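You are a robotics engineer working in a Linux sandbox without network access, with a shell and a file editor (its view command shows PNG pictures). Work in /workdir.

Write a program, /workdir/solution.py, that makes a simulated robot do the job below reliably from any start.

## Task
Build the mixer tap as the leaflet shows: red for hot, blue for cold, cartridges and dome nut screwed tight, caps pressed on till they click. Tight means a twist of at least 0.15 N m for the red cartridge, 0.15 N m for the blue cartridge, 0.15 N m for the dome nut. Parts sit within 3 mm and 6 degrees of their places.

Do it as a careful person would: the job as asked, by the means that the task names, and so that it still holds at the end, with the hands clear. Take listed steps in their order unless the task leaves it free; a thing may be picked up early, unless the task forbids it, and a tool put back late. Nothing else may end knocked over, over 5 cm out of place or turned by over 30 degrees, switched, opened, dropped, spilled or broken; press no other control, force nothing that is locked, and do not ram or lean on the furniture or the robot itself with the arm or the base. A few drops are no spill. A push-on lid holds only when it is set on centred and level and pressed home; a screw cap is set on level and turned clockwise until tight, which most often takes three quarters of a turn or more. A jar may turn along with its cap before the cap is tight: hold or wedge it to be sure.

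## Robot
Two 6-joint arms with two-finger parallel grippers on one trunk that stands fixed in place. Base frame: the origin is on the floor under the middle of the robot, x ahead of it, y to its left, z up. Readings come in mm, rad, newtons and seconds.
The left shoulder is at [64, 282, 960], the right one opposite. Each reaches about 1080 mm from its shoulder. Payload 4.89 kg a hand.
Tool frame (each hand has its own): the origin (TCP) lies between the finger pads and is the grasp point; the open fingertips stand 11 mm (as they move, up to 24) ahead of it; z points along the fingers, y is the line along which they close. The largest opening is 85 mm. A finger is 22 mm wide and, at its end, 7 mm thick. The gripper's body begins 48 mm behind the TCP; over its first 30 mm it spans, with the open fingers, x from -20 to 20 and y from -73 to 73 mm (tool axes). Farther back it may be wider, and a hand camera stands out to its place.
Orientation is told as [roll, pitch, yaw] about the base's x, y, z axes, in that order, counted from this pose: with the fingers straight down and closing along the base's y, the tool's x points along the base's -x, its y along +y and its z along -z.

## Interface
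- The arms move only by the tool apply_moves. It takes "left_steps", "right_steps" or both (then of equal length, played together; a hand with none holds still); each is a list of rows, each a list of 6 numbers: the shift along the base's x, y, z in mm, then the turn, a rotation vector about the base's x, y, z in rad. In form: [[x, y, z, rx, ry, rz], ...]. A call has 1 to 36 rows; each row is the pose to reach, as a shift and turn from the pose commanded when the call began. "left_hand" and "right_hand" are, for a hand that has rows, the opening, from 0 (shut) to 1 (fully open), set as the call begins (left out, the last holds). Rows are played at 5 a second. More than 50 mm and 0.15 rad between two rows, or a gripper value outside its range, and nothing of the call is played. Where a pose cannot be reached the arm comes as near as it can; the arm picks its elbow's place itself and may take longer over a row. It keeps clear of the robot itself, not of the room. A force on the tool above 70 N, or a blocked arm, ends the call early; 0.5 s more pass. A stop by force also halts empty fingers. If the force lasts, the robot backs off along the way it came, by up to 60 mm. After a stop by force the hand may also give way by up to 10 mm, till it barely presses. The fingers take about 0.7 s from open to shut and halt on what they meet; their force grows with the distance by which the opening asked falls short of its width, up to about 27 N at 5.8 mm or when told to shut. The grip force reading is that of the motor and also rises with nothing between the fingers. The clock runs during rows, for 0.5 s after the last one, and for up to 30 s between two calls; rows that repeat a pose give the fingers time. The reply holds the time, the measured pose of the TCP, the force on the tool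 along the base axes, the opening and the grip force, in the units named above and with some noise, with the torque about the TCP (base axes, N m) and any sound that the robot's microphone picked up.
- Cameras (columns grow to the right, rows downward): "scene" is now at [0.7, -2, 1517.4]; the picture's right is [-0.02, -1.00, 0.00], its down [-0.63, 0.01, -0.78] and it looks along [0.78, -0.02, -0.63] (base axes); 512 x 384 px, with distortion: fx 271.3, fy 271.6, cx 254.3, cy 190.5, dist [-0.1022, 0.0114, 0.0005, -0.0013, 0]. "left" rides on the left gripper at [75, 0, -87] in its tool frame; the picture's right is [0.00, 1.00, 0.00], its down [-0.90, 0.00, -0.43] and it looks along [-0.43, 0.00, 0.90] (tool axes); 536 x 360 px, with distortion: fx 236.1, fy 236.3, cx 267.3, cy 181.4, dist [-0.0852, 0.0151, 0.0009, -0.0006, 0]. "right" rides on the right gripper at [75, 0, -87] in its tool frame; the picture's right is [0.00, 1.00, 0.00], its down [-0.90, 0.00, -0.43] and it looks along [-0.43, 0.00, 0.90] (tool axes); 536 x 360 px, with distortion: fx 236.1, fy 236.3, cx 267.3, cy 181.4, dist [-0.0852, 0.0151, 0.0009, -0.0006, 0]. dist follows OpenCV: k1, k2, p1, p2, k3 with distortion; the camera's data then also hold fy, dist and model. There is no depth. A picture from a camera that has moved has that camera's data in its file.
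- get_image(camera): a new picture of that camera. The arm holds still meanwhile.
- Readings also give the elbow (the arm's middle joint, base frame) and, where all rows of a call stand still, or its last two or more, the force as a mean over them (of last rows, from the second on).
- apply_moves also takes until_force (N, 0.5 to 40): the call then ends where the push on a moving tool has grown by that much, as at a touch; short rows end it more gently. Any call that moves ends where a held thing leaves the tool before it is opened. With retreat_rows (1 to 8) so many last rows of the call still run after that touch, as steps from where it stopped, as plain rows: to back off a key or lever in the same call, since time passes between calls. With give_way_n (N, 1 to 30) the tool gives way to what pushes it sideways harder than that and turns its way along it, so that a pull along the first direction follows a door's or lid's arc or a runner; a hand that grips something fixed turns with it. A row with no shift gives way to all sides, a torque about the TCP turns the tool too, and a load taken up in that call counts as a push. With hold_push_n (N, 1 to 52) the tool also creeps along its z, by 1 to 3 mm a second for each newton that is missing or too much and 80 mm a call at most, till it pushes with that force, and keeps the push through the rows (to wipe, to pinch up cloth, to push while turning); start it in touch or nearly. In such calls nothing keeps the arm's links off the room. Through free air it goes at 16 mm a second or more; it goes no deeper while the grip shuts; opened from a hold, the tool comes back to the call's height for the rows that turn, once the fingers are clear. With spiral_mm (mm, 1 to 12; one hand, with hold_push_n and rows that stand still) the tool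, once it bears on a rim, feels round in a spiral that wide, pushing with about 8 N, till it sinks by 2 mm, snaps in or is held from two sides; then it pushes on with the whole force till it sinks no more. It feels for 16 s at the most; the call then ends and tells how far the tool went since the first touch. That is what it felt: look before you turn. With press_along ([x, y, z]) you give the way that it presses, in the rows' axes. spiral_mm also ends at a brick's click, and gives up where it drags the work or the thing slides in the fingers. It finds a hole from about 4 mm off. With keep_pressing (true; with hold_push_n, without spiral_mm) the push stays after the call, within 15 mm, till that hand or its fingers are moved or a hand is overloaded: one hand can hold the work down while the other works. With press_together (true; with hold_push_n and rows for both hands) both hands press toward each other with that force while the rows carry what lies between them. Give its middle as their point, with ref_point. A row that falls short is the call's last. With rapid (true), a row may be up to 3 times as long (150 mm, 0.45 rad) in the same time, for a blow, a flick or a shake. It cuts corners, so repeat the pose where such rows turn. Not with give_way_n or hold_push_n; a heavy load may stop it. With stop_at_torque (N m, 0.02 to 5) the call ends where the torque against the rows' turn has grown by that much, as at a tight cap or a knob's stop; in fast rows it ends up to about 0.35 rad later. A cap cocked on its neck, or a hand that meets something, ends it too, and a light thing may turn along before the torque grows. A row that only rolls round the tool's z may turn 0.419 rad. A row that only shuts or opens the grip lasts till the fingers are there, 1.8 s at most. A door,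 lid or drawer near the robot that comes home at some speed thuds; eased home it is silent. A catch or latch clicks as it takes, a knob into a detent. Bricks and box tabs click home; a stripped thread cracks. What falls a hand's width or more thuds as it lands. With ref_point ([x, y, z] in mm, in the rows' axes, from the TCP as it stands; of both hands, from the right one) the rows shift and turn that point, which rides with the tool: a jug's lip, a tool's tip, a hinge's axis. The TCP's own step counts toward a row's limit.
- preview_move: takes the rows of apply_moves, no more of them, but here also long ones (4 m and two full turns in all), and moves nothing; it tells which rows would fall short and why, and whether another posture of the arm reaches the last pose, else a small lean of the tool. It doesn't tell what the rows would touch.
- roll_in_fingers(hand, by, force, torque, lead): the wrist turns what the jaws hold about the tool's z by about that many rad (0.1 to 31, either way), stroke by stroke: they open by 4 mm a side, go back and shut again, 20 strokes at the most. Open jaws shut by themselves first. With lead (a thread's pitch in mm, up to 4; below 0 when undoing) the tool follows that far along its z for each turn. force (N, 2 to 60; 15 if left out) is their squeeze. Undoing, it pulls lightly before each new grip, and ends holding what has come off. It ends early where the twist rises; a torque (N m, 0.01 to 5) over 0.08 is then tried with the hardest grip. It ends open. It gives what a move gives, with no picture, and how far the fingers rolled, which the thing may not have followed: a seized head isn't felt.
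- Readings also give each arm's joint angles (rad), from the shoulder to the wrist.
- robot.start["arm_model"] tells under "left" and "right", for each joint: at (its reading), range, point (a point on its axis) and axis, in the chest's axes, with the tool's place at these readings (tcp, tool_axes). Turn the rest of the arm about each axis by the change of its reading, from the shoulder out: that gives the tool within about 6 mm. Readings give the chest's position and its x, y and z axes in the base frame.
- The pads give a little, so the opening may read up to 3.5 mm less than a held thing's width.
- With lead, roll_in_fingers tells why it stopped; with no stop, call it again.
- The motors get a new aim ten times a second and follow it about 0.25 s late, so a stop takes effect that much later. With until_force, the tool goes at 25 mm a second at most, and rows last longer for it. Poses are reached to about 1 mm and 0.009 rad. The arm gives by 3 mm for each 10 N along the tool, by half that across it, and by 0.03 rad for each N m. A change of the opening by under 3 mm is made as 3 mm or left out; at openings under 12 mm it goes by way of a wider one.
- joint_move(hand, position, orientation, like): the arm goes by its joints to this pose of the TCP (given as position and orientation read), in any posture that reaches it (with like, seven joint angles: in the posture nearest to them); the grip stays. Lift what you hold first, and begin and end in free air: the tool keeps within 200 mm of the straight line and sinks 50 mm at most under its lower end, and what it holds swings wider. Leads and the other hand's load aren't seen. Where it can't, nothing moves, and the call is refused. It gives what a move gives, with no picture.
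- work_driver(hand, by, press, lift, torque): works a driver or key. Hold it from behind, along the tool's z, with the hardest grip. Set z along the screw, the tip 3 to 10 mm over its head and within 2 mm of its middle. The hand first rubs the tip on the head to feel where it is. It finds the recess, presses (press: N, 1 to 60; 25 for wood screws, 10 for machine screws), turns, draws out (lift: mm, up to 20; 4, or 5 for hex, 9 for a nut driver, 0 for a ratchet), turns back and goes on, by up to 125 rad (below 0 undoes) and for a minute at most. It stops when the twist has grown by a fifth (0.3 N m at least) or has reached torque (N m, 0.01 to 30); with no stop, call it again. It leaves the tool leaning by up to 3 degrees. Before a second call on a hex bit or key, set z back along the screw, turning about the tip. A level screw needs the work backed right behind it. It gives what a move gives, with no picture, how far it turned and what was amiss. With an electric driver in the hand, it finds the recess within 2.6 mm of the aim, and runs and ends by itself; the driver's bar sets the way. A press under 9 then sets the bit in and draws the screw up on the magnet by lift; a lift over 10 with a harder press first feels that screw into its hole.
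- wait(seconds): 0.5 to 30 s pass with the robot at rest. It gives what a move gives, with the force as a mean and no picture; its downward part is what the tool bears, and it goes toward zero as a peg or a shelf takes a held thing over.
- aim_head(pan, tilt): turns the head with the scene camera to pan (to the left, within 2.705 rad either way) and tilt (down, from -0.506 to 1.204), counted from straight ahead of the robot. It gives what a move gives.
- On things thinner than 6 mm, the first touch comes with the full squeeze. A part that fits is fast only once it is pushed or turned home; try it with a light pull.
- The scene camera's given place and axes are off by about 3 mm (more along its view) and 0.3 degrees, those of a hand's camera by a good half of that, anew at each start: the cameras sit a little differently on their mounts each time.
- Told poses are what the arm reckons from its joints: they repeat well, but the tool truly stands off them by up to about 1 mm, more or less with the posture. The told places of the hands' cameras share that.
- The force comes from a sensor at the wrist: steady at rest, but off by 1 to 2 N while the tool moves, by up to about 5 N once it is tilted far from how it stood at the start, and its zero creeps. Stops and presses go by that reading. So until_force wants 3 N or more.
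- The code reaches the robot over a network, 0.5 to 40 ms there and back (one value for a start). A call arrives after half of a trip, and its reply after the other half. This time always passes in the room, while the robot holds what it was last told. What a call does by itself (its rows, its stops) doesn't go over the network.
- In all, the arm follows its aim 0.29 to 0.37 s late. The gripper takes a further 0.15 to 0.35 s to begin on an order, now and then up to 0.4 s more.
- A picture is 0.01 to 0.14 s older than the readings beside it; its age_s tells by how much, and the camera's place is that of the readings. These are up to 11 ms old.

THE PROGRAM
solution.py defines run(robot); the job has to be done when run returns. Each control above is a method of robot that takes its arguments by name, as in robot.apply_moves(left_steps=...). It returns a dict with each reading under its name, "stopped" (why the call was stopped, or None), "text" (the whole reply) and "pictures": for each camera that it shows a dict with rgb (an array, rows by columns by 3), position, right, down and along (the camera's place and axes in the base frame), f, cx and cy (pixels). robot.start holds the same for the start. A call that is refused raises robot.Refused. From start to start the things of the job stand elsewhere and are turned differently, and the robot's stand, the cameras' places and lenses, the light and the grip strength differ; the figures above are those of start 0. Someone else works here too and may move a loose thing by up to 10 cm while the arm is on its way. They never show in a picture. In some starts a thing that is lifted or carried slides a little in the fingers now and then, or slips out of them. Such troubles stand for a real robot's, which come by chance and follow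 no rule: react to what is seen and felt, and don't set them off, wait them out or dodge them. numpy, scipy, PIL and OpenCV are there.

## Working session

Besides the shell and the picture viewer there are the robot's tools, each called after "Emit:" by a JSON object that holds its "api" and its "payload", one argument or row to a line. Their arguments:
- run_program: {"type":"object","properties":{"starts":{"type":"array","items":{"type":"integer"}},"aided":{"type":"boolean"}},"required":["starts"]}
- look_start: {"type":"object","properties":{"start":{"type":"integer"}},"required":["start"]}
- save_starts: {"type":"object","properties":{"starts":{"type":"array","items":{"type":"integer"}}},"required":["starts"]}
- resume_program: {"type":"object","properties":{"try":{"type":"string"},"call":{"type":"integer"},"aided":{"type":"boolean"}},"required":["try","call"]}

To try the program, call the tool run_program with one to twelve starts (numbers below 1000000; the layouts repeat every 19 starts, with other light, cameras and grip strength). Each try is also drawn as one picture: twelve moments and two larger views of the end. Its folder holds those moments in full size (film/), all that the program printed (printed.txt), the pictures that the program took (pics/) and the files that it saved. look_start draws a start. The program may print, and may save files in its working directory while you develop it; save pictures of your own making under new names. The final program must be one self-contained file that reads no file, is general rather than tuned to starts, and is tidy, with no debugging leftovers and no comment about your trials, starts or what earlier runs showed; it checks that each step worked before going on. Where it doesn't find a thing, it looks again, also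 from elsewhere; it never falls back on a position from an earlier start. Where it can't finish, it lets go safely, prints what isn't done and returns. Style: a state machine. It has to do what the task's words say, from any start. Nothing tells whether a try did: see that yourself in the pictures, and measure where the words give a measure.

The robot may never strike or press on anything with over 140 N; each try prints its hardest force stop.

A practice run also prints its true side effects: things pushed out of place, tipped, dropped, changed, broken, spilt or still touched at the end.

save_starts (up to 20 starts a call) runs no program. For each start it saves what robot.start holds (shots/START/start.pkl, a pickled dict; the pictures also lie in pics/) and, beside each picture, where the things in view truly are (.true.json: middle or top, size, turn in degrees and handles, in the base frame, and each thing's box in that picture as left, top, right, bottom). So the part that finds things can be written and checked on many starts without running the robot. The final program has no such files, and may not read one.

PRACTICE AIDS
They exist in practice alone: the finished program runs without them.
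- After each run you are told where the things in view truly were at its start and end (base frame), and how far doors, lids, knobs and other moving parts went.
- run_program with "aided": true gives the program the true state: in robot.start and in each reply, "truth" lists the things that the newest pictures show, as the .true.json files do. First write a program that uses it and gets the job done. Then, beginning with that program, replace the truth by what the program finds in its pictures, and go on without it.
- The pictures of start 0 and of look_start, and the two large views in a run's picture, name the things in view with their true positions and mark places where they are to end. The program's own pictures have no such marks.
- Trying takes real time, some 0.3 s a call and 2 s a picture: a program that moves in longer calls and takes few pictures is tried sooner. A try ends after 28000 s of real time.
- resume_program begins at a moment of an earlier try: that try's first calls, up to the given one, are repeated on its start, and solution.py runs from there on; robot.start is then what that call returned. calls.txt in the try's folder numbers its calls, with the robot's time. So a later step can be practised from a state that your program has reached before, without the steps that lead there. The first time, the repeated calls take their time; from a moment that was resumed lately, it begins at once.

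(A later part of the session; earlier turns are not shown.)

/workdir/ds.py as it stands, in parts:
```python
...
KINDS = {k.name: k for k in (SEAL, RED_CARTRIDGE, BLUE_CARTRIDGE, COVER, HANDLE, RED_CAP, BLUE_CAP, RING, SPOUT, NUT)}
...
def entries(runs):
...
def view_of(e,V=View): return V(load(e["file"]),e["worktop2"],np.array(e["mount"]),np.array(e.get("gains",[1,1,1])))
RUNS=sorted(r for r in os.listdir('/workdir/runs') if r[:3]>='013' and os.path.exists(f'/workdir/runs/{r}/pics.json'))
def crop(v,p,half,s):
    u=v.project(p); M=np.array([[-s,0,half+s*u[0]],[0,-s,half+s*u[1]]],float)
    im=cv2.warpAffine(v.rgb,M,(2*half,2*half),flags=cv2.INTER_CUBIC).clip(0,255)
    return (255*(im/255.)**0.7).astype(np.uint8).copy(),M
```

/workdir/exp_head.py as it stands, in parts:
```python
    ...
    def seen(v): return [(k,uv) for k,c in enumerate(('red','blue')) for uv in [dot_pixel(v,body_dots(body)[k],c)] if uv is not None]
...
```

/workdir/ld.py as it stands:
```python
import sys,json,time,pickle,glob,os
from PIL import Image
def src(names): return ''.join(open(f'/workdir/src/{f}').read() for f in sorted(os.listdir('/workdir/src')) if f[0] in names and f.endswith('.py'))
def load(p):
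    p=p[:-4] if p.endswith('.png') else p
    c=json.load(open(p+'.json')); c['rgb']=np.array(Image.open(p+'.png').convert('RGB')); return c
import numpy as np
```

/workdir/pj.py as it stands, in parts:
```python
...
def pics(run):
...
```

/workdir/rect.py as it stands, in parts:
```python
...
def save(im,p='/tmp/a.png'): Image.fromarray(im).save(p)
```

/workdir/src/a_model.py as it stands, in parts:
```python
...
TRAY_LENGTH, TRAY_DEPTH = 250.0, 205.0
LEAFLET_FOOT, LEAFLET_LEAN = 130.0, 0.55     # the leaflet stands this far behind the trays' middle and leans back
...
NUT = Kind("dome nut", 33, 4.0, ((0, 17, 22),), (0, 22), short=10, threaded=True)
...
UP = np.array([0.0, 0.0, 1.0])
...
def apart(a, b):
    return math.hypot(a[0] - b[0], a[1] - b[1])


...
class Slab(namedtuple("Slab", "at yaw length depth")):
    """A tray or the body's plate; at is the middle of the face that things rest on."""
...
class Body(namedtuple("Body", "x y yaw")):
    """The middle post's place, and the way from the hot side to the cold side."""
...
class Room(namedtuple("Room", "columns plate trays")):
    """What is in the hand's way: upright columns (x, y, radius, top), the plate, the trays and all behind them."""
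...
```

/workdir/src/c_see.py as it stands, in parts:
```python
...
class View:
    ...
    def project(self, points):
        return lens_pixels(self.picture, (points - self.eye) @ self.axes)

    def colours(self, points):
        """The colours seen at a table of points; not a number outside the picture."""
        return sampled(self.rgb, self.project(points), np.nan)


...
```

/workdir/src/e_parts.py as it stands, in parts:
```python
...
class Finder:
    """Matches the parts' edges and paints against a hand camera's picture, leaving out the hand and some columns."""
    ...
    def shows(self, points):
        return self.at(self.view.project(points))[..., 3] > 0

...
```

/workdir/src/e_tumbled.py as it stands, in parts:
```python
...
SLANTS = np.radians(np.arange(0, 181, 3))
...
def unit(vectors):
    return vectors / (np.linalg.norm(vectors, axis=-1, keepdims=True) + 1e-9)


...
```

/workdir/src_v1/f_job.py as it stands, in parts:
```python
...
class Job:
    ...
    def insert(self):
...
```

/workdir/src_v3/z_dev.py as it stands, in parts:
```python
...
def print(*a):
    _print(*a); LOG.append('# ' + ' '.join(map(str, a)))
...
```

```bash
cd /workdir; cat > rl.py <<'E'
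import sys,glob,re
for f in sorted(glob.glob(f'/workdir/runs/{sys.argv[1]}*/log.txt')):
    print('-----',f.split('/')[-2]); last=''
    for l in open(f):
        l=l.rstrip()
        if l.startswith('== hunt'): print('  H',end='')
        elif l.startswith('== search'): print('  S',end='')
        elif l.startswith('== stand_up'): print('  UP')
        elif l.startswith('   look'): print('   ',l[8:])
        elif l.startswith('#') and 'does not stand free' not in l: print(l)
E
python rl.py 023
```

```text
----- 023_start30
# Step 1, rubber seal: it is not there on a closer look
  S  H    rubber seal [ 643. -161.    4.] s0.61 lean 3 n6 | err 1.0 tilt 0
  UP
    rubber seal [ 611. -300.    8.] s0.64 lean 176 n6 | err 1.8 tilt 0
#    RECOVERED rubber seal 3
  H    red cartridge [708. 150.  15.] s0.36 lean 100 n6 | err 1.9 tilt 103
  UP
    red cartridge [687. 180.  35.] s0.43 lean 1 n6 | err 1.8 tilt 0
#    RECOVERED red cartridge 2
  H    chrome cover [670. 109.  26.] s0.41 lean 2 n6 | err 1.3 tilt 0
  UP
    chrome cover [626. 169.  18.] s0.39 lean 1 n6 | err 1.2 tilt 0
#    RECOVERED chrome cover 2
  H    tap handle [738. 162.  14.] s0.46 lean 4 n6 | err 1.4 tilt 0
#    RECOVERED tap handle 1
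  H    red handle cap [668. -82.  18.] s0.53 lean 1 n6 | err 1.5 tilt 0
  UP
    red handle cap [ 627. -406.   11.] s0.58 lean 1 n6 | err 1.9 tilt 0
#    RECOVERED red handle cap 2
  H    glide ring [809. -61.  11.] s0.24 lean 106 n6 | err 114.7 tilt 0
    glide ring [809. -76.  13.] s0.23 lean 78 n6 | err 116.8 tilt 0
    glide ring [697. -49.  35.] s0.54 lean 1 n6 | err 1.3 tilt 0
  UP
    glide ring [688. 273.   6.] s0.69 lean 0 n6 | err 1.5 tilt 0
#    RECOVERED glide ring 2
  H    dome nut [ 671. -374.   15.] s0.29 lean 9 n6 | err 0.5 tilt 0
#    RECOVERED dome nut 1
----- 023_start32
  H    rubber seal [ 712. -184.    7.] s0.56 lean 177 n6 | err 1.3 tilt 0
#    RECOVERED rubber seal 1
  S#    RECOVERED red cartridge 1
  H    chrome cover [732. 148.  17.] s0.36 lean 1 n6 | err 1.6 tilt 0
#    RECOVERED chrome cover 1
  H    tap handle [836.  97.  22.] s0.50 lean 11 n6 | err 1.6 tilt 11
  UP
    tap handle [793. 169.  14.] s0.47 lean 7 n6 | err 1.2 tilt 0
#    RECOVERED tap handle 2
  H    red handle cap [ 767. -234.   10.] s0.53 lean 3 n6 | err 1.2 tilt 0
#    RECOVERED red handle cap 1
  H    glide ring [907. -57.  13.] s0.44 lean 61 n2 | err 74.0 tilt 0
    glide ring [ 786. -201.   18.] s0.51 lean 169 n6 | err 3.9 tilt 0
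# Step 11, glide ring: no hand can take it as it lies
    glide ring [ 785. -201.   18.] s0.51 lean 173 n6 | err 3.8 tilt 0
# Step 11, glide ring: no hand can take it as it lies
  H    glide ring [ 785. -201.   16.] s0.64 lean 179 n6 | err 2.1 tilt 0
  UP
    glide ring [ 742. -371.    6.] s0.68 lean 1 n6 | err 1.3 tilt 0
#    RECOVERED glide ring 6
  H    dome nut [ 670. -290.   17.] s0.13 lean 127 n6 | err 161.2 tilt 130
    dome nut [ 677. -371.   12.] s0.12 lean 150 n6 | err 173.6 tilt 130
    dome nut [ 672. -397.   12.] s0.12 lean 36 n6 | err 192.2 tilt 130
    dome nut [ 742. -370.   18.] s0.22 lean 4 n6 | err 119.7 tilt 130
    dome nut [ 849. -369.   50.] s0.25 lean 22 n6 | err 86.9 tilt 130
# Step 14, dome nut: the fingers did not get it as it lies
  H    dome nut [ 849. -296.   21.] s0.19 lean 91 n6 | err 18.8 tilt 133
    dome nut [ 852. -251.   50.] s0.19 lean 91 n6 | err 54.3 tilt 133
    dome nut [ 684. -330.   22.] s0.12 lean 129 n6 | err 151.7 tilt 133
    dome nut [ 848. -367.   46.] s0.30 lean 20 n6 | err 82.2 tilt 133
  UP
    dome nut [ 805. -322.   44.] s0.25 lean 55 n6 | err 52.9 tilt 180
  UP
    dome nut [ 824. -331.   47.] s0.20 lean 156 n6 | err 50.1 tilt 180
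  H    dome nut [ 909. -355.   18.] s0.18 lean 106 n6 | err 90.1 tilt 180
    dome nut [ 675. -265.   10.] s0.15 lean 155 n6 | err 168.8 tilt 180
    dome nut [ 743. -372.   18.] s0.22 lean 4 n6 | err 124.3 tilt 180
    dome nut [ 784. -275.   25.] s0.17 lean 24 n6 | err 61.7 tilt 180
  H    dome nut [ 873. -340.   22.] s0.17 lean 112 n6 | err 54.8 tilt 180
    dome nut [ 911. -192.   23.] s0.24 lean 130 n4 | err 125.5 tilt 180
    dome nut [ 785. -203.   24.] s0.18 lean 11 n6 | err 108.9 tilt 180
  H    dome nut [669. 200.  18.] s0.08 lean 125 n6 | err 525.2 tilt 180
    dome nut [670. 254.  16.] s0.09 lean 101 n6 | err 576.3 tilt 180
    dome nut [731. 300.  42.] s0.20 lean 25 n6 | err 607.0 tilt 180
    dome nut [794. 172.  35.] s0.22 lean 3 n6 | err 470.5 tilt 180
#    FAILED dome nut
----- 023_start34
  H    rubber seal [854.  17.   5.] s0.36 lean 50 n2 | err 116.1 tilt 136
# Step 1, rubber seal: the fingers did not get it as it lies
  H    rubber seal [854.  26.   6.] s0.36 lean 49 n2 | err 123.0 tilt 136
# Step 1, rubber seal: no hand can take it as it lies
    rubber seal [853.  19.   6.] s0.36 lean 131 n2 | err 117.0 tilt 136
# Step 1, rubber seal: the fingers did not get it as it lies
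  H    rubber seal [856.  20.   5.] s0.34 lean 131 n2 | err 119.0 tilt 136
# Step 1, rubber seal: no hand can take it as it lies
    rubber seal [725.  38.   7.] s0.22 lean 63 n6 | err 149.3 tilt 136
    rubber seal [767.  36.   8.] s0.23 lean 99 n6 | err 129.8 tilt 136
    rubber seal [802. -85.  52.] s0.21 lean 26 n6 | err 11.1 tilt 136
    rubber seal [854.  19.   8.] s0.33 lean 50 n2 | err 116.6 tilt 136
# Step 1, rubber seal: the fingers did not get it as it lies
  H    rubber seal [858. 101.   7.] s0.24 lean 92 n6 | err 193.0 tilt 136
  H    rubber seal [ 850. -217.    8.] s0.23 lean 52 n6 | err 145.9 tilt 136
    rubber seal [ 843. -215.   10.] s0.25 lean 83 n6 | err 142.0 tilt 136
    rubber seal [ 818. -124.    5.] s0.17 lean 124 n6 | err 57.4 tilt 136
    rubber seal [ 670. -275.   15.] s0.23 lean 40 n6 | err 7.3 tilt 0
  H    rubber seal [834. 161.  11.] s0.22 lean 79 n6 | err 246.3 tilt 136
#    FAILED rubber seal
  S#    RECOVERED red cartridge 1
  H    chrome cover [784. -40.  25.] s0.39 lean 1 n6 | err 2.1 tilt 0
  UP
    chrome cover [697. 141.  18.] s0.41 lean 1 n6 | err 1.0 tilt 0
#    RECOVERED chrome cover 2
  H    tap handle [776. 272.  14.] s0.46 lean 2 n6 | err 1.7 tilt 0
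#    RECOVERED tap handle 1
  H    red handle cap [ 850. -167.    9.] s0.41 lean 89 n6 | err 1.9 tilt 90
# Step 9, red handle cap: the fingers did not get it as it lies
  H    red handle cap [ 851. -167.    9.] s0.41 lean 89 n6 | err 1.6 tilt 90
# Step 9, red handle cap: the fingers did not get it as it lies
  H    red handle cap [ 851. -167.    9.] s0.41 lean 91 n6 | err 2.2 tilt 90
# Step 9, red handle cap: no hand can take it as it lies
    red handle cap [809. -29.  17.] s0.30 lean 17 n6 | err 145.7 tilt 90
    red handle cap [ 851. -167.    9.] s0.40 lean 92 n6 | err 2.4 tilt 90
# Step 9, red handle cap: the fingers did not get it as it lies
  H  H  H    red handle cap [767. 236.  38.] s0.17 lean 12 n6 | err 413.9 tilt 90
#    FAILED red handle cap
  H    glide ring [ 731. -115.   14.] s0.66 lean 0 n6 | err 1.9 tilt 0
  UP
    glide ring [ 671. -214.    6.] s0.66 lean 1 n6 | err 1.3 tilt 0
#    RECOVERED glide ring 2
  H    dome nut [ 730. -363.   15.] s0.28 lean 7 n6 | err 2.0 tilt 0
#    RECOVERED dome nut 1
----- 023_start35
# Step 1, rubber seal: it is not there on a closer look
  S  H    rubber seal [ 724. -329.    8.] s0.60 lean 178 n6 | err 0.9 tilt 0
#    RECOVERED rubber seal 2
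  H    red cartridge [827.  46.  37.] s0.43 lean 29 n6 | err 0.8 tilt 29
  UP
    red cartridge [781. 165.  36.] s0.46 lean 1 n6 | err 1.0 tilt 0
#    RECOVERED red cartridge 2
  H    chrome cover [803. 248.  26.] s0.46 lean 141 n6 | err 1.3 tilt 140
  UP
    chrome cover [741. 280.  18.] s0.44 lean 1 n6 | err 0.4 tilt 0
#    RECOVERED chrome cover 2
  H    tap handle [831.  60.  23.] s0.44 lean 64 n6 | err 1.1 tilt 64
  UP
    tap handle [799. 254.  14.] s0.47 lean 2 n6 | err 0.9 tilt 0
#    RECOVERED tap handle 2
  H    red handle cap [ 766. -249.   10.] s0.52 lean 0 n6 | err 0.9 tilt 0
  UP
    red handle cap [ 738. -449.   10.] s0.57 lean 1 n6 | err 0.7 tilt 0
#    RECOVERED red handle cap 2
  H    glide ring [ 793. -295.   18.] s0.46 lean 142 n6 | err 1.5 tilt 40
# Step 11, glide ring: no hand can take it as it lies
    glide ring [ 907. -260.   11.] s0.25 lean 58 n5 | err 119.7 tilt 40
    glide ring [ 907. -260.   11.] s0.26 lean 57 n5 | err 119.8 tilt 40
    glide ring [ 785. -282.   18.] s0.42 lean 168 n6 | err 3.6 tilt 0
  H    glide ring [ 793. -295.   18.] s0.46 lean 141 n6 | err 1.5 tilt 40
# Step 11, glide ring: no hand can take it as it lies
    glide ring [ 907. -206.   12.] s0.21 lean 58 n5 | err 143.0 tilt 0
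  H    glide ring [739. 279.  33.] s0.33 lean 178 n6 | err 562.4 tilt 0
#    FAILED glide ring
  H    dome nut [ 794. -297.   14.] s0.27 lean 23 n6 | err 92.6 tilt 168
  UP
    dome nut [ 781. -420.   14.] s0.28 lean 19 n6 | err 53.5 tilt 168
# Step 14, dome nut: it is not where it was
  S  H    dome nut [ 780. -422.   14.] s0.27 lean 18 n6 | err 55.7 tilt 168
  UP
    dome nut [ 784. -423.   14.] s0.28 lean 19 n6 | err 54.1 tilt 169
# Step 14, dome nut: it is not where it was
  S  H    dome nut [ 784. -420.   14.] s0.27 lean 19 n6 | err 51.8 tilt 169
# Step 14, dome nut: the fingers did not get it as it lies
  H    dome nut [ 783. -423.   14.] s0.26 lean 20 n6 | err 53.0 tilt 172
  UP
    dome nut [ 785. -449.   14.] s0.27 lean 19 n6 | err 72.7 tilt 180
# Step 14, dome nut: it is not where it was
  S  H    dome nut [ 785. -448.   14.] s0.26 lean 19 n6 | err 72.2 tilt 180
  UP
    dome nut [ 786. -448.   13.] s0.26 lean 17 n6 | err 71.2 tilt 180
# Step 14, dome nut: it is not where it was
  S  H    dome nut [ 786. -448.   14.] s0.26 lean 21 n6 | err 71.1 tilt 180
  UP
    dome nut [ 783. -450.   14.] s0.26 lean 19 n6 | err 74.1 tilt 180
# Step 14, dome nut: it is not where it was
#    FAILED dome nut
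----- 023_start36
  H    rubber seal [ 699. -229.   10.] s0.43 lean 65 n6 | err 1.7 tilt 64
  UP
    rubber seal [ 672. -293.    8.] s0.57 lean 177 n6 | err 1.6 tilt 0
#    RECOVERED rubber seal 2
  H    red cartridge [784.  66.  58.] s0.43 lean 0 n6 | err 1.7 tilt 0
# Step 3, red cartridge: the fingers did not get it as it lies
  H    red cartridge [784.  68.  58.] s0.42 lean 1 n6 | err 1.5 tilt 0
  UP
    red cartridge [748.  89.  36.] s0.43 lean 0 n6 | err 2.0 tilt 0
#    RECOVERED red cartridge 4
  H    chrome cover [722.  36.  24.] s0.39 lean 17 n6 | err 1.0 tilt 17
  UP
    chrome cover [686.  58.  18.] s0.38 lean 1 n6 | err 1.5 tilt 0
# Step 5, chrome cover: it is not there on a closer look
  S  H    chrome cover [687.  89.  17.] s0.37 lean 1 n6 | err 1.1 tilt 0
#    RECOVERED chrome cover 3
  H    tap handle [778.  56.  15.] s0.47 lean 5 n6 | err 1.1 tilt 0
#    RECOVERED tap handle 1
  H    red handle cap [ 674. -469.   10.] s0.53 lean 2 n6 | err 1.6 tilt 0
#    RECOVERED red handle cap 1
  H    glide ring [ 752. -302.   17.] s0.48 lean 39 n6 | err 1.9 tilt 40
  UP
    glide ring [730. 195.   6.] s0.66 lean 1 n6 | err 1.0 tilt 0
#    RECOVERED glide ring 2
  H    dome nut [ 752. -332.   16.] s0.29 lean 10 n6 | err 1.2 tilt 0
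# Step 14, dome nut: this hand can't take it
# Step 14, dome nut: no hand can take it
  H    dome nut [617. 103.  11.] s0.12 lean 161 n6 | err 456.2 tilt 0
    dome nut [619. 160.  12.] s0.13 lean 162 n6 | err 510.0 tilt 0
    dome nut [620. 226.  15.] s0.10 lean 79 n6 | err 573.2 tilt 0
    dome nut [731. 196.  18.] s0.20 lean 4 n6 | err 528.7 tilt 0
    dome nut [778.  57.  35.] s0.23 lean 5 n6 | err 390.4 tilt 0
  H    dome nut [ 858. -147.   27.] s0.17 lean 68 n6 | err 213.2 tilt 0
    dome nut [712. -41.  22.] s0.13 lean 162 n6 | err 294.2 tilt 0
    dome nut [ 858. -209.   25.] s0.16 lean 59 n6 | err 161.6 tilt 0
    dome nut [788. -87.  39.] s0.20 lean 11 n6 | err 249.1 tilt 0
#    FAILED dome nut
----- 023_start37
  H    rubber seal [788. -58.  16.] s0.55 lean 177 n6 | err 1.1 tilt 0
  UP
    rubber seal [ 718. -188.    8.] s0.61 lean 178 n6 | err 0.6 tilt 0
#    RECOVERED rubber seal 2
  H    red cartridge [885. 125.  18.] s0.42 lean 86 n5 | err 1.4 tilt 86
# Step 3, red cartridge: the fingers did not get it as it lies
  H    red cartridge [886. 125.  18.] s0.41 lean 86 n5 | err 1.2 tilt 86
# Step 3, red cartridge: the fingers did not get it as it lies
  H    red cartridge [886. 125.  18.] s0.41 lean 87 n5 | err 1.1 tilt 87
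# Step 3, red cartridge: the fingers did not get it as it lies
  H    red cartridge [886. 125.  17.] s0.42 lean 87 n5 | err 1.1 tilt 87
# Step 3, red cartridge: the fingers did not get it as it lies
  H  H    red cartridge [ 713. -366.   10.] s0.17 lean 131 n6 | err 519.3 tilt 88
  H#    FAILED red cartridge
  H    chrome cover [744. 160.  17.] s0.40 lean 1 n6 | err 1.5 tilt 0
#    RECOVERED chrome cover 1
  H    tap handle [837. 109.  21.] s0.46 lean 48 n6 | err 1.0 tilt 50
# Step 7, tap handle: the fingers did not get it as it lies
  H    tap handle [837. 109.  21.] s0.46 lean 48 n6 | err 1.2 tilt 50
# Step 7, tap handle: no hand can take it as it lies
    tap handle [837. 109.  21.] s0.46 lean 49 n6 | err 1.2 tilt 50
# Step 7, tap handle: the fingers did not get it as it lies
  H    tap handle [837. 109.  21.] s0.46 lean 47 n6 | err 1.2 tilt 50
  UP
    tap handle [803. 183.  14.] s0.47 lean 3 n6 | err 1.4 tilt 0
#    RECOVERED tap handle 8
  H    red handle cap [803. -97.  19.] s0.52 lean 1 n6 | err 1.2 tilt 0
  UP
    red handle cap [ 731. -369.   10.] s0.56 lean 1 n6 | err 0.9 tilt 0
#    RECOVERED red handle cap 2
  H    glide ring [ 812. -243.    6.] s0.66 lean 180 n4 | err 0.5 tilt 180
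# Step 11, glide ring: no hand can take it
  H    glide ring [ 812. -243.    6.] s0.66 lean 0 n4 | err 0.4 tilt 180
# Step 11, glide ring: no hand can take it as it lies
    glide ring [ 812. -243.    6.] s0.66 lean 1 n4 | err 0.5 tilt 180
# Step 11, glide ring: no hand can take it as it lies
    glide ring [ 779. -201.   18.] s0.50 lean 170 n6 | err 3.6 tilt 0
# Step 11, glide ring: no hand can take it as it lies
  H    glide ring [745. 323.  33.] s0.31 lean 179 n6 | err 524.7 tilt 0
#    FAILED glide ring
  H    dome nut [ 794. -240.   20.] s0.33 lean 14 n6 | err 1.5 tilt 17
# Step 14, dome nut: no hand can take it as it lies
    dome nut [ 673. -219.   15.] s0.12 lean 99 n6 | err 122.2 tilt 17
    dome nut [ 909. -154.   24.] s0.35 lean 130 n2 | err 144.8 tilt 17
# Step 14, dome nut: the fingers did not get it as it lies
  H    dome nut [ 794. -240.   20.] s0.32 lean 19 n6 | err 1.0 tilt 17
# Step 14, dome nut: no hand can take it as it lies
    dome nut [ 904. -163.   31.] s0.25 lean 131 n3 | err 136.1 tilt 17
# Step 14, dome nut: the fingers did not get it as it lies
  H    dome nut [ 794. -240.   20.] s0.32 lean 23 n6 | err 1.1 tilt 17
# Step 14, dome nut: no hand can take it as it lies
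    dome nut [909. -52.  25.] s0.39 lean 121 n2 | err 220.8 tilt 17
# Step 14, dome nut: the fingers did not get it as it lies
#    FAILED dome nut
```

```bash
cd /workdir; cat pj.py; cat > lk.py <<'E'
from ds import *
import sys,time,pickle
from multiprocessing import Pool
from PIL import Image
exec(src('e'))
def records(prefixes,key='looks'):
    out=[]
    for r in RUNS:
        if r[:3] not in prefixes: continue
        S=json.load(open(f'/workdir/runs/{r}/sum.json')); P=pics(r)
        for L in S.get(key,[]):
            E=P[L['pics'][0]:L['pics'][1]]
            if not E: continue
            for e in E: e['worktop2']=e['worktop']
            e=E[0]; L['E']=E; L['run']=r; L['kind']=KINDS[L['name']]
            L['room']=Room([tuple(c) for c in L['cols']],Body(*e['body']).plate,[Slab(np.array(t[:3]),t[3],TRAY_LENGTH,TRAY_DEPTH) for t in e['trays']])
            known=[np.array(f) for n,f,y,s in e['loose'] if n==L['name']]
            T={tuple(t['centre']):t for x in E for t in x['truth'] or [] if t['name']==L['name']}
            L['T']=[dict(t,c=np.array(t['centre'])-860*UP) for t in T.values() if all(apart(t['centre'],k)>4 or t['tilt']>3 for k in known)]
            out.append(L)
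    return out
def draw(H,f,v,c,s,half=75):
    im,M=crop(v,c,half,s); mid=f.middle
    sight=unit(v.eye-mid); side=unit(np.cross(f.axis,sight)); fr=np.array([np.cross(side,f.axis),side,f.axis])
    px=v.project(mid+H.dashes[int(round(math.acos(sight@f.axis)/SLANTS[1]))].mean(1)@fr)
    for p in px@M[:,:2].T+M[:,2]: cv2.circle(im,(int(p[0]+.5),int(p[1]+.5)),1,(255,0,255),-1)
    return im
E
cat > /tmp/a.py <<'E'
import sys; sys.path.insert(0,'/workdir')
from lk import *
rows=[];seen=[]
for L in records(['023']):
    if L['kind'] is not NUT: continue
    for t in L['T']:
        if math.dist(t['c'],L['lead'])<60 and (L['run'],t['tilt']//15) not in seen and len(L['E'])==6:
            seen.append((L['run'],t['tilt']//15))
            im=np.hstack([crop(view_of(e),t['c'],90,3.2)[0] for e in L['E']]); cv2.putText(im,f"{L['run'][-2:]} t{t['tilt']}",(2,12),0,.45,(255,255,0),1); rows.append(im)
Image.fromarray(np.vstack(rows)).save('/workdir/pics/t.png')
E
python /tmp/a.py
```

```text
# helper: list pictures of a run in order with their pics.json entry
from ld import *
import numpy as np
def pics(run):
    d=f'/workdir/runs/{run}'
    J=json.load(open(d+'/pics.json'))
    files=sorted([f for f in os.listdir(d+'/pics') if f.endswith('.png') and not f.startswith('000_')],key=lambda f:int(f.split('_')[0]))
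    out=[]; k=0
    for f in files:
        c=json.load(open(d+'/pics/'+f[:-4]+'.json'))
        for i in range(k,len(J)):
            e=J[str(i)]
            if e['camera'] in f and (e['camera']=='scene' or np.linalg.norm(np.array(e['at'])+[0,0,e['worktop']]+np.array(e['axes'])@[75,0,-87]-c['position'])<6):
                e['file']=d+'/pics/'+f; e['i']=i; e['run']=run; out.append(e); k=i+1; break
    return out
```

View /workdir/pics/t.png

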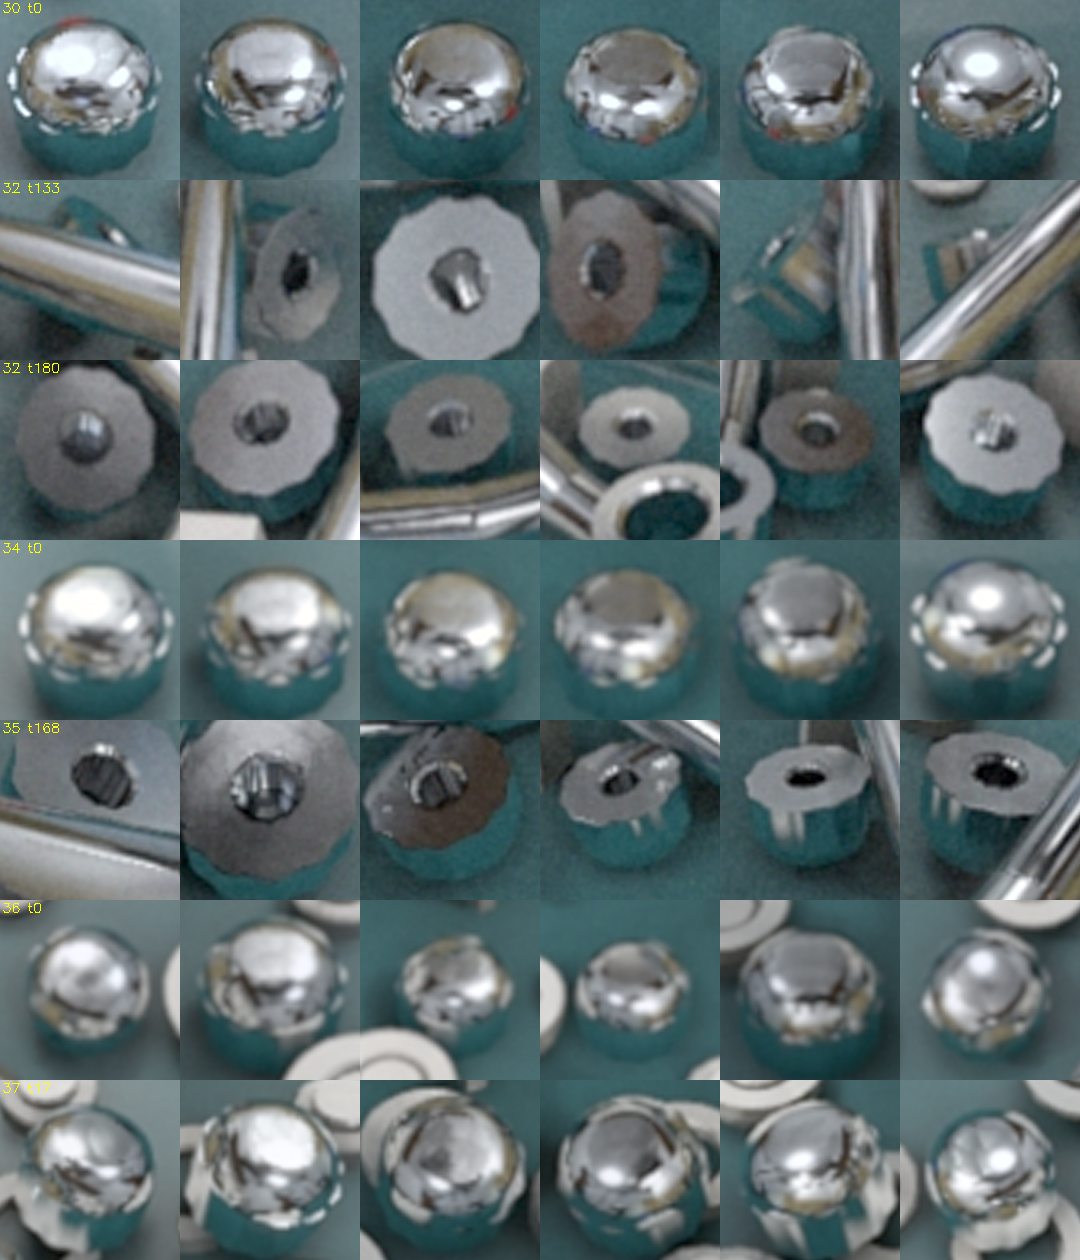

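```bash
cd /workdir; cat > /tmp/a.py <<'E'
import sys; sys.path.insert(0,'/workdir')
from lk import *
want=[('34',[854,17,5]),('34',[802,-85,50]),('34',[850,-167,9]),('37',[885,125,18]),('37',[837,109,21]),('37',[909,-154,24]),('32',[907,-57,13]),('36',[784,66,58])]
R=records(['023']); rows=[]
for r,p in want:
    L=min((L for L in R if L['run'].endswith(r)),key=lambda L:math.dist(L['lead'],p))
    ims=[crop(view_of(e),np.array(p,float),90,1.3)[0] for e in L['E']]; ims+=[ims[0]*0]*(6-len(ims))
    im=np.hstack(ims); cv2.putText(im,f"{r} {L['name']}",(2,12),0,.45,(255,255,0),1); rows.append(im)
Image.fromarray(np.vstack(rows)).save('/workdir/pics/t.png')
E
python /tmp/a.py; grep -A7 "== fetch 8" runs/023_start34/log.txt | cut -c1-260 | head -20;  grep -A7 "== fetch [26]" runs/023_start37/log.txt | cut -c1-260 | grep -v "^--" | awk 'NR<9 || (NR>32 && NR<41)'; grep -A7 "== fetch 2" runs/023_start36/log.txt | cut -c1-260 | head -8
```

```text
== fetch 8 red handle cap
594 t1260.0 r 4r [-0.4, -0.3, 44.2, 0.0, 0.0, -0.0]  > [827.7, -152.7, 1015.6] [-0.003, 0.0, 2.646] F[-0.1, -0.1, 0.0] T[0.01, -0.04, -0.03] w0.0  
595 t1262.8 r 11r [21.7, -20.1, 0.1, 0.2, 0.1, -1.2] {'right_hand': 0.31} > [849.0, -172.8, 1016.5] [0.005, -0.171, 1.398] F[0.0, -0.1, -0.1] T[0.01, -0.03, -0.03] w26.0  
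596 t1268.2 r 24r [0.0, -0.0, -113.6, 0.0, -0.0, -0.0] {'until_force': 5} > [849.4, -172.8, 907.4] [0.005, -0.171, 1.4] F[0.3, -0.1, 0.1] T[0.01, 0.01, 0.0] w26.0 stopped in row 24 (right hand): the force on the tool changed by as much as was asked; the 
# Step 9, red handle cap: the fingers did not get it as it lies
== hunt 8 red handle cap
597 t1270.2 r 7r [0.0, 0.0, 108.7, -0.0, -0.0, 0.0]  > [849.1, -172.7, 1016.0] [-0.002, -0.171, 1.4] F[0.2, 0.1, -0.2] T[-0.01, 0.0, -0.03] w26.0  
598 t1275.4 r 23r [1.1, 5.2, 41.6, 0.0, 0.2, -2.9] {'right_hand': 0.0} > [850.2, -168.3, 1057.4] [0.005, -0.007, -1.526] F[0.3, -0.8, -0.5] T[0.11, 0.01, -0.02] w0.0  
--
== fetch 8 red handle cap
629 t1339.1 r 4r [0.2, -0.0, 40.7, -0.0, -0.0, 0.0]  > [827.7, -153.0, 1015.5] [0.002, 0.002, 2.651] F[0.0, -0.3, -0.5] T[0.04, -0.03, -0.03] w0.0  
630 t1344.5 r 24r [22.5, -14.2, 0.1, 0.4, -0.1, -2.8] {'right_hand': 0.34} > [850.1, -167.6, 1015.9] [-0.005, -0.314, -0.168] F[-0.1, 0.1, 0.7] T[0.0, 0.01, 0.0] w28.8  
631 t1349.9 r 24r [-0.0, 0.1, -113.8, 0.0, -0.0, -0.0] {'until_force': 5} > [849.4, -167.3, 901.7] [0.004, -0.312, -0.18] F[-0.4, -0.1, 0.0] T[0.03, -0.07, 0.02] w28.8  
632 t1351.2 r 10r [0.0, 0.0, -12.0, -0.0, 0.0, 0.0] {'until_force': 4} > [849.3, -167.4, 900.5] [0.005, -0.312, -0.18] F[-0.9, 0.0, 0.5] T[0.03, 0.01, 0.02] w28.8 stopped in row 4 (right hand): the force on the tool changed by as much as was asked; the  
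# Step 9, red handle cap: the fingers did not get it as it lies
== hunt 8 red handle cap
633 t1353.2 r 7r [0.0, 0.0, 115.6, -0.0, 0.0, -0.0]  > [850.0, -167.1, 1016.0] [-0.005, -0.312, -0.176] F[0.0, -0.3, -0.3] T[0.03, -0.02, 0.01] w28.8  
--
== fetch 8 red handle cap
# Step 9, red handle cap: no hand can take it as it lies
== fetch 2 red cartridge
174 t383.6 l 3r [0.3, -0.2, 32.9, 0.0, 0.0, 0.0]  > [861.5, 146.4, 1016.1] [-0.003, -0.002, 2.316] F[0.8, 0.7, 0.1] T[-0.11, 0.12, 0.02] w0.0  
175 t385.1 l 4r [5.0, -13.4, -0.0, -0.0, -0.0, 0.3] {'left_hand': 0.49} > [866.5, 132.9, 1016.3] [-0.003, -0.002, 2.614] F[1.0, 0.5, 0.6] T[-0.08, 0.17, 0.02] w42.5  
176 t390.4 l 23r [-0.0, 0.1, -107.7, -0.0, -0.0, 0.0] {'until_force': 5} > [866.6, 133.3, 908.4] [-0.003, -0.002, 2.614] F[0.7, 0.5, 0.5] T[-0.08, 0.11, 0.03] w42.5  
177 t393.1 l 10r [0.0, 0.0, -12.0, -0.0, 0.0, -0.0] {'until_force': 4} > [866.2, 132.9, 896.6] [-0.003, -0.002, 2.614] F[0.9, 0.3, 0.5] T[-0.05, 0.14, 0.02] w42.5  
178 t395.1 l 1r [0.0, 0.0, 0.0, 0.0, 0.0, 0.0] {'left_hand': 0.0} > [866.1, 132.9, 896.7] [-0.004, -0.002, 2.62] F[0.3, 0.5, 0.4] T[-0.1, 0.11, 0.03] w30.7  
179 t396.3 l 1r [0.0, 0.0, 0.0, 0.0, 0.0, 0.0] {'left_hand': 0.49} > [866.1, 133.0, 896.2] [0.003, 0.002, 2.62] F[0.7, 0.4, 0.3] T[-0.07, 0.11, 0.01] w42.5  
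# Step 3, red cartridge: the fingers did not get it as it lies
== fetch 6 tap handle
431 t960.5 l 3r [0.4, -0.1, 27.7, -0.0, -0.0, -0.0]  > [820.3, 128.6, 1016.1] [-0.002, 0.002, 2.276] F[1.0, -0.1, 0.8] T[-0.01, 0.16, 0.02] w0.0  
432 t966.2 l 25r [12.8, -12.9, -0.0, 0.0, -0.0, -3.0] {'left_hand': 0.73} > [833.4, 115.9, 1016.1] [0.001, 0.002, -0.693] F[1.4, -0.3, 0.5] T[0.02, 0.2, 0.03] w62.2  
433 t968.6 l 9r [3.8, -3.8, -0.0, -0.0, -0.0, -0.9] {'left_hand': 0.73} > [836.9, 112.1, 1016.3] [0.0, 0.001, -1.569] F[1.1, 0.1, 0.9] T[-0.04, 0.16, 0.03] w62.2  
434 t973.9 l 23r [0.0, -0.0, -108.2, -0.0, -0.0, -0.0] {'until_force': 5} > [837.0, 112.1, 907.7] [0.0, 0.001, -1.569] F[1.5, 0.2, 1.1] T[-0.05, 0.21, 0.05] w62.2  
435 t975.9 l 10r [0.0, 0.0, -12.0, -0.0, -0.0, -0.0] {'until_force': 4} > [837.4, 111.2, 902.2] [0.0, 0.001, -1.569] F[1.3, -0.2, 1.9] T[-0.07, 0.21, 0.03] w62.2 stopped in row 7 (left hand): the force on the tool changed by as much as was asked; the c 
# Step 7, tap handle: the fingers did not get it as it lies
== hunt 6 tap handle
== fetch 2 red cartridge
180 t382.3 l 17r [18.0, -19.7, -0.1, -0.0, -0.0, -2.0] {'left_hand': 0.49} > [787.3, 67.3, 1015.4] [0.0, 0.0, 0.174] F[-0.2, 0.6, -0.5] T[-0.1, -0.04, -0.01] w42.0  
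181 t386.8 l 19r [-0.0, -0.1, -88.4, 0.0, -0.0, 0.0] {'until_force': 5} > [787.0, 67.3, 927.4] [0.0, 0.0, 0.176] F[0.1, 0.7, -0.2] T[-0.1, 0.01, 0.01] w41.7  
182 t389.4 l 10r [0.0, 0.0, -12.0, 0.0, -0.0, -0.0] {'until_force': 4} > [787.2, 66.9, 915.3] [0.0, 0.002, 0.176] F[-0.7, 0.1, -0.6] T[-0.03, -0.11, 0.01] w41.7  
183 t391.6 l 1r [0.0, 0.0, 0.0, 0.0, 0.0, 0.0] {'left_hand': 0.0} > [787.2, 66.9, 915.5] [0.0, 0.0, 0.176] F[-0.5, -0.4, -0.2] T[0.05, -0.09, 0.0] w30.0  
184 t392.9 l 1r [0.0, 0.0, 0.0, 0.0, 0.0, 0.0] {'left_hand': 0.49} > [787.2, 66.9, 915.5] [0.0, 0.0, 0.176] F[-0.7, -0.4, -0.3] T[0.05, -0.1, 0.0] w41.7  
# Step 3, red cartridge: the fingers did not get it as it lies
== hunt 2 red cartridge
```

View /workdir/pics/t.png

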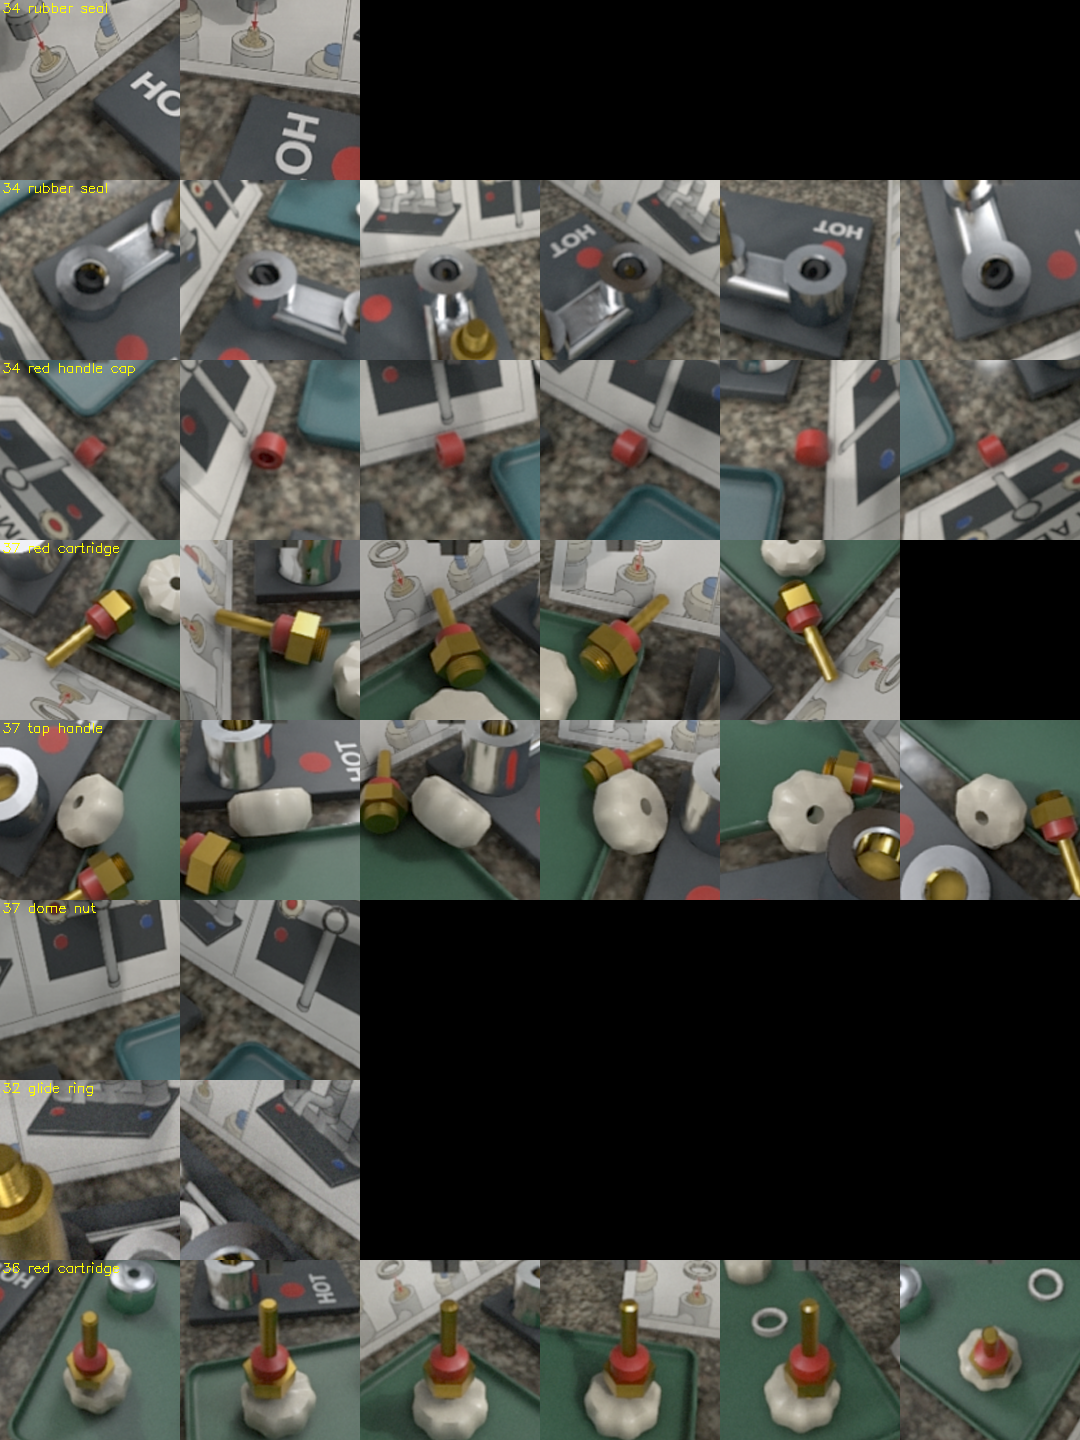

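```bash
cd /workdir; ls shots | tr '\n' ' '; python - <<'E'
import json,glob,collections
c=collections.Counter()
for f in glob.glob('/workdir/shots/*/pics/*scene*.true.json')+glob.glob('/workdir/shots/*/*scene*.true.json'):
    J=json.load(open(f)); J=J if isinstance(J,list) else J.get('things',J)
    for t in J: c[t['name']]+=1
print(c)
E
cat > /tmp/a.py <<'E'
import sys; sys.path.insert(0,'/workdir')
from ds import *
from PIL import Image
ims=[]
for r in ['023_start34','023_start32','022_start25','022_start27']:
    E=[e for e in entries([r]) if e['state']=='survey']; 
    tr=[e for e in entries([r]) if e['state']!='survey' and e['state']!='calibrate'][0]['trays']; back=max(t[0] for t in tr)+LEAFLET_FOOT
    row=[]
    for e in E[:2]:
        v=view_of(e); im=v.rgb.clip(0,255).astype(np.uint8).copy()
        for z in (0,40):
            for p in v.project(np.array([[back+z*LEAFLET_LEAN,y,z] for y in range(-500,500,10)])):
                cv2.circle(im,(int(p[0]),int(p[1])),1,(255,0,255),-1)
        row.append(im[::-1,::-1])
    ims.append(np.hstack(row))
Image.fromarray(np.vstack(ims)).save('/workdir/pics/t.png')
E
python /tmp/a.py
```

```text
0 1 10 11 12 13 14 15 16 17 18 2 3 4 5 6 7 8 9 Counter({'rubber seal': 38, 'chrome cover': 38, 'tap handle': 38, 'glide ring': 38, 'mixer body': 19, 'swivel spout': 19, 'red cartridge': 19, 'red handle cap': 19, 'blue cartridge': 19, 'blue handle cap': 19, 'dome nut': 19, 'kitchen scale tare button': 9, 'teal tray': 6, 'green tray': 4})
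```

View /workdir/pics/t.png

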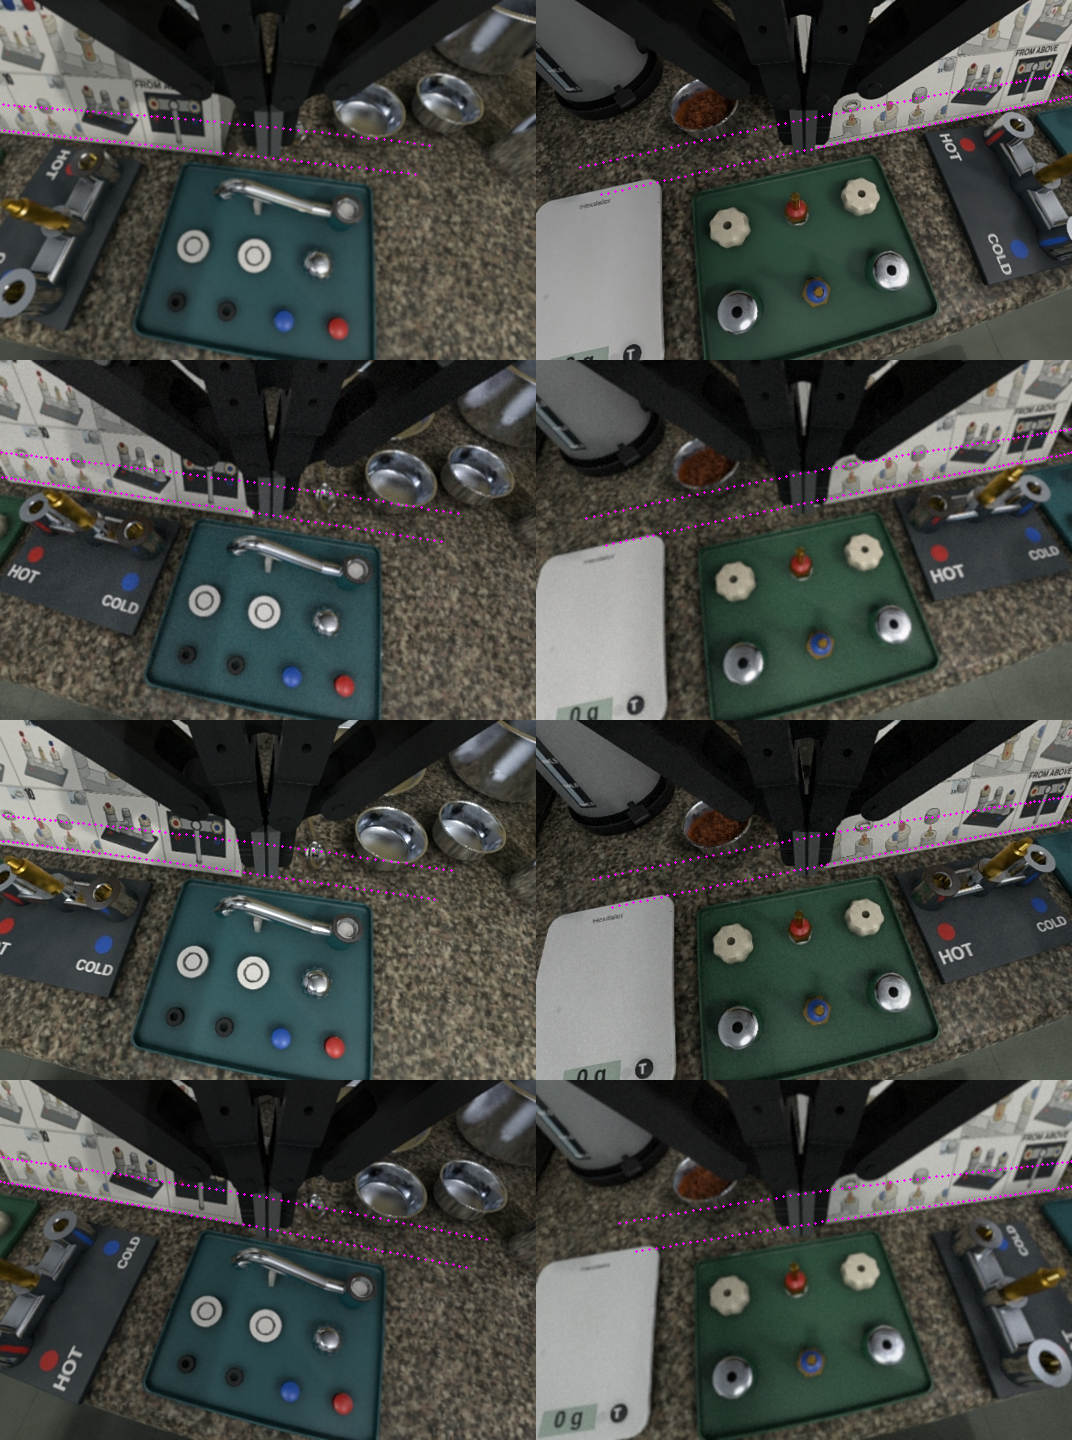

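```bash
cd /workdir; export OMP_NUM_THREADS=1; cat > /tmp/a.py <<'E'
import sys; sys.path.insert(0,'/workdir')
from ds import *
from scipy.optimize import minimize
for r in [r for r in RUNS if r[:3] in('022','023')]:
    EE=entries([r]); tr=[e for e in EE if e['state']=='sight' or e['state']=='approach'][0]['trays']; back=max(t[0] for t in tr)+LEAFLET_FOOT; ym=np.mean([t[1] for t in tr])
    E=[e for e in EE if e['w']<1 and e['state'] in('calibrate','survey','inspect','hunt') and e['camera']=='right'][:14]
    F=[Finder(view_of(e),0) for e in E]
    yy,zz=np.meshgrid(np.arange(-200,200,1.5)+ym,np.arange(6,120,1.5))
    def cost(p):
        P=np.dstack([p[0]+zz*p[1]+(yy-ym)*p[2],yy,zz]); G=[]
        for f in F:
            g=f.view.colours(P).sum(-1); g=np.nan_to_num(g); g=ndimage.gaussian_filter(g,1.5)-ndimage.gaussian_filter(g,6); G.append(np.clip(g,-40,40)*ndimage.minimum_filter(f.shows(P),15))
        G=np.array(G); return -((G.sum(0)**2).sum()-(G**2).sum())/(G**2).sum()
    best=min(([x,l,0] for x in back+np.arange(-12,13,4) for l in (.15,.25,.35,.45,.55)),key=cost)
    res=minimize(cost,best,method='Nelder-Mead',options=dict(initial_simplex=np.array(best)+np.r_[[[0,0,0]],np.diag([2,.04,.02])],xatol=.2,fatol=.002))
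    print(r,[round(t[0]) for t in tr],'foot',res.x[0].round(1),'vs back',(res.x[0]-back).round(1),'lean',res.x[1].round(3),'yaw',res.x[2].round(3),round(res.fun,2))
E
timeout 560 python /tmp/a.py
```

```text
Traceback (most recent call last):
  File "/tmp/a.py", line 7, in <module>
    F=[Finder(view_of(e),0) for e in E]
       ^^^^^^
NameError: name 'Finder' is not defined. Did you mean: 'filter'?
```

```bash
cd /workdir; export OMP_NUM_THREADS=1; sed -i 's/from ds import/from lk import/' /tmp/a.py; timeout 560 python /tmp/a.py
```

```text
022_start20 [740, 740] foot 850.9 vs back -18.6 lean 0.644 yaw -0.0 -2.88
022_start21 [680, 682] foot 808.1 vs back -3.4 lean 0.539 yaw -0.001 -1.98
022_start22 [734, 736] foot 845.4 vs back -20.6 lean 0.734 yaw 0.002 -1.79
022_start24 [734, 739] foot 856.9 vs back -12.1 lean 0.561 yaw 0.004 -1.51
022_start25 [739, 730] foot 855.3 vs back -13.7 lean 0.566 yaw 0.005 -1.9
022_start27 [685, 678] foot 801.1 vs back -13.9 lean 0.648 yaw -0.0 -1.66
022_start28 [688, 677] foot 807.6 vs back -10.9 lean 0.529 yaw -0.006 -1.78
022_start29 [740, 741] foot 851.0 vs back -20.0 lean 0.633 yaw -0.005 -1.96
022_start30 [676, 690] foot 805.5 vs back -15.0 lean 0.565 yaw -0.002 -1.68
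022_start32 [791, 777] foot 908.3 vs back -12.7 lean 0.512 yaw 0.005 -1.78
023_start30 [676, 690] foot 802.1 vs back -17.9 lean 0.618 yaw 0.0 -3.97
023_start32 [791, 778] foot 901.7 vs back -19.3 lean 0.636 yaw 0.001 -3.5
023_start34 [735, 728] foot 855.5 vs back -9.5 lean 0.566 yaw 0.002 -6.81
023_start35 [788, 784] foot 902.1 vs back -16.4 lean 0.622 yaw -0.004 -3.51
023_start36 [739, 734] foot 850.0 vs back -19.0 lean 0.662 yaw 0.004 -4.21
023_start37 [782, 790] foot 901.5 vs back -18.0 lean 0.638 yaw 0.004 -4.84
```

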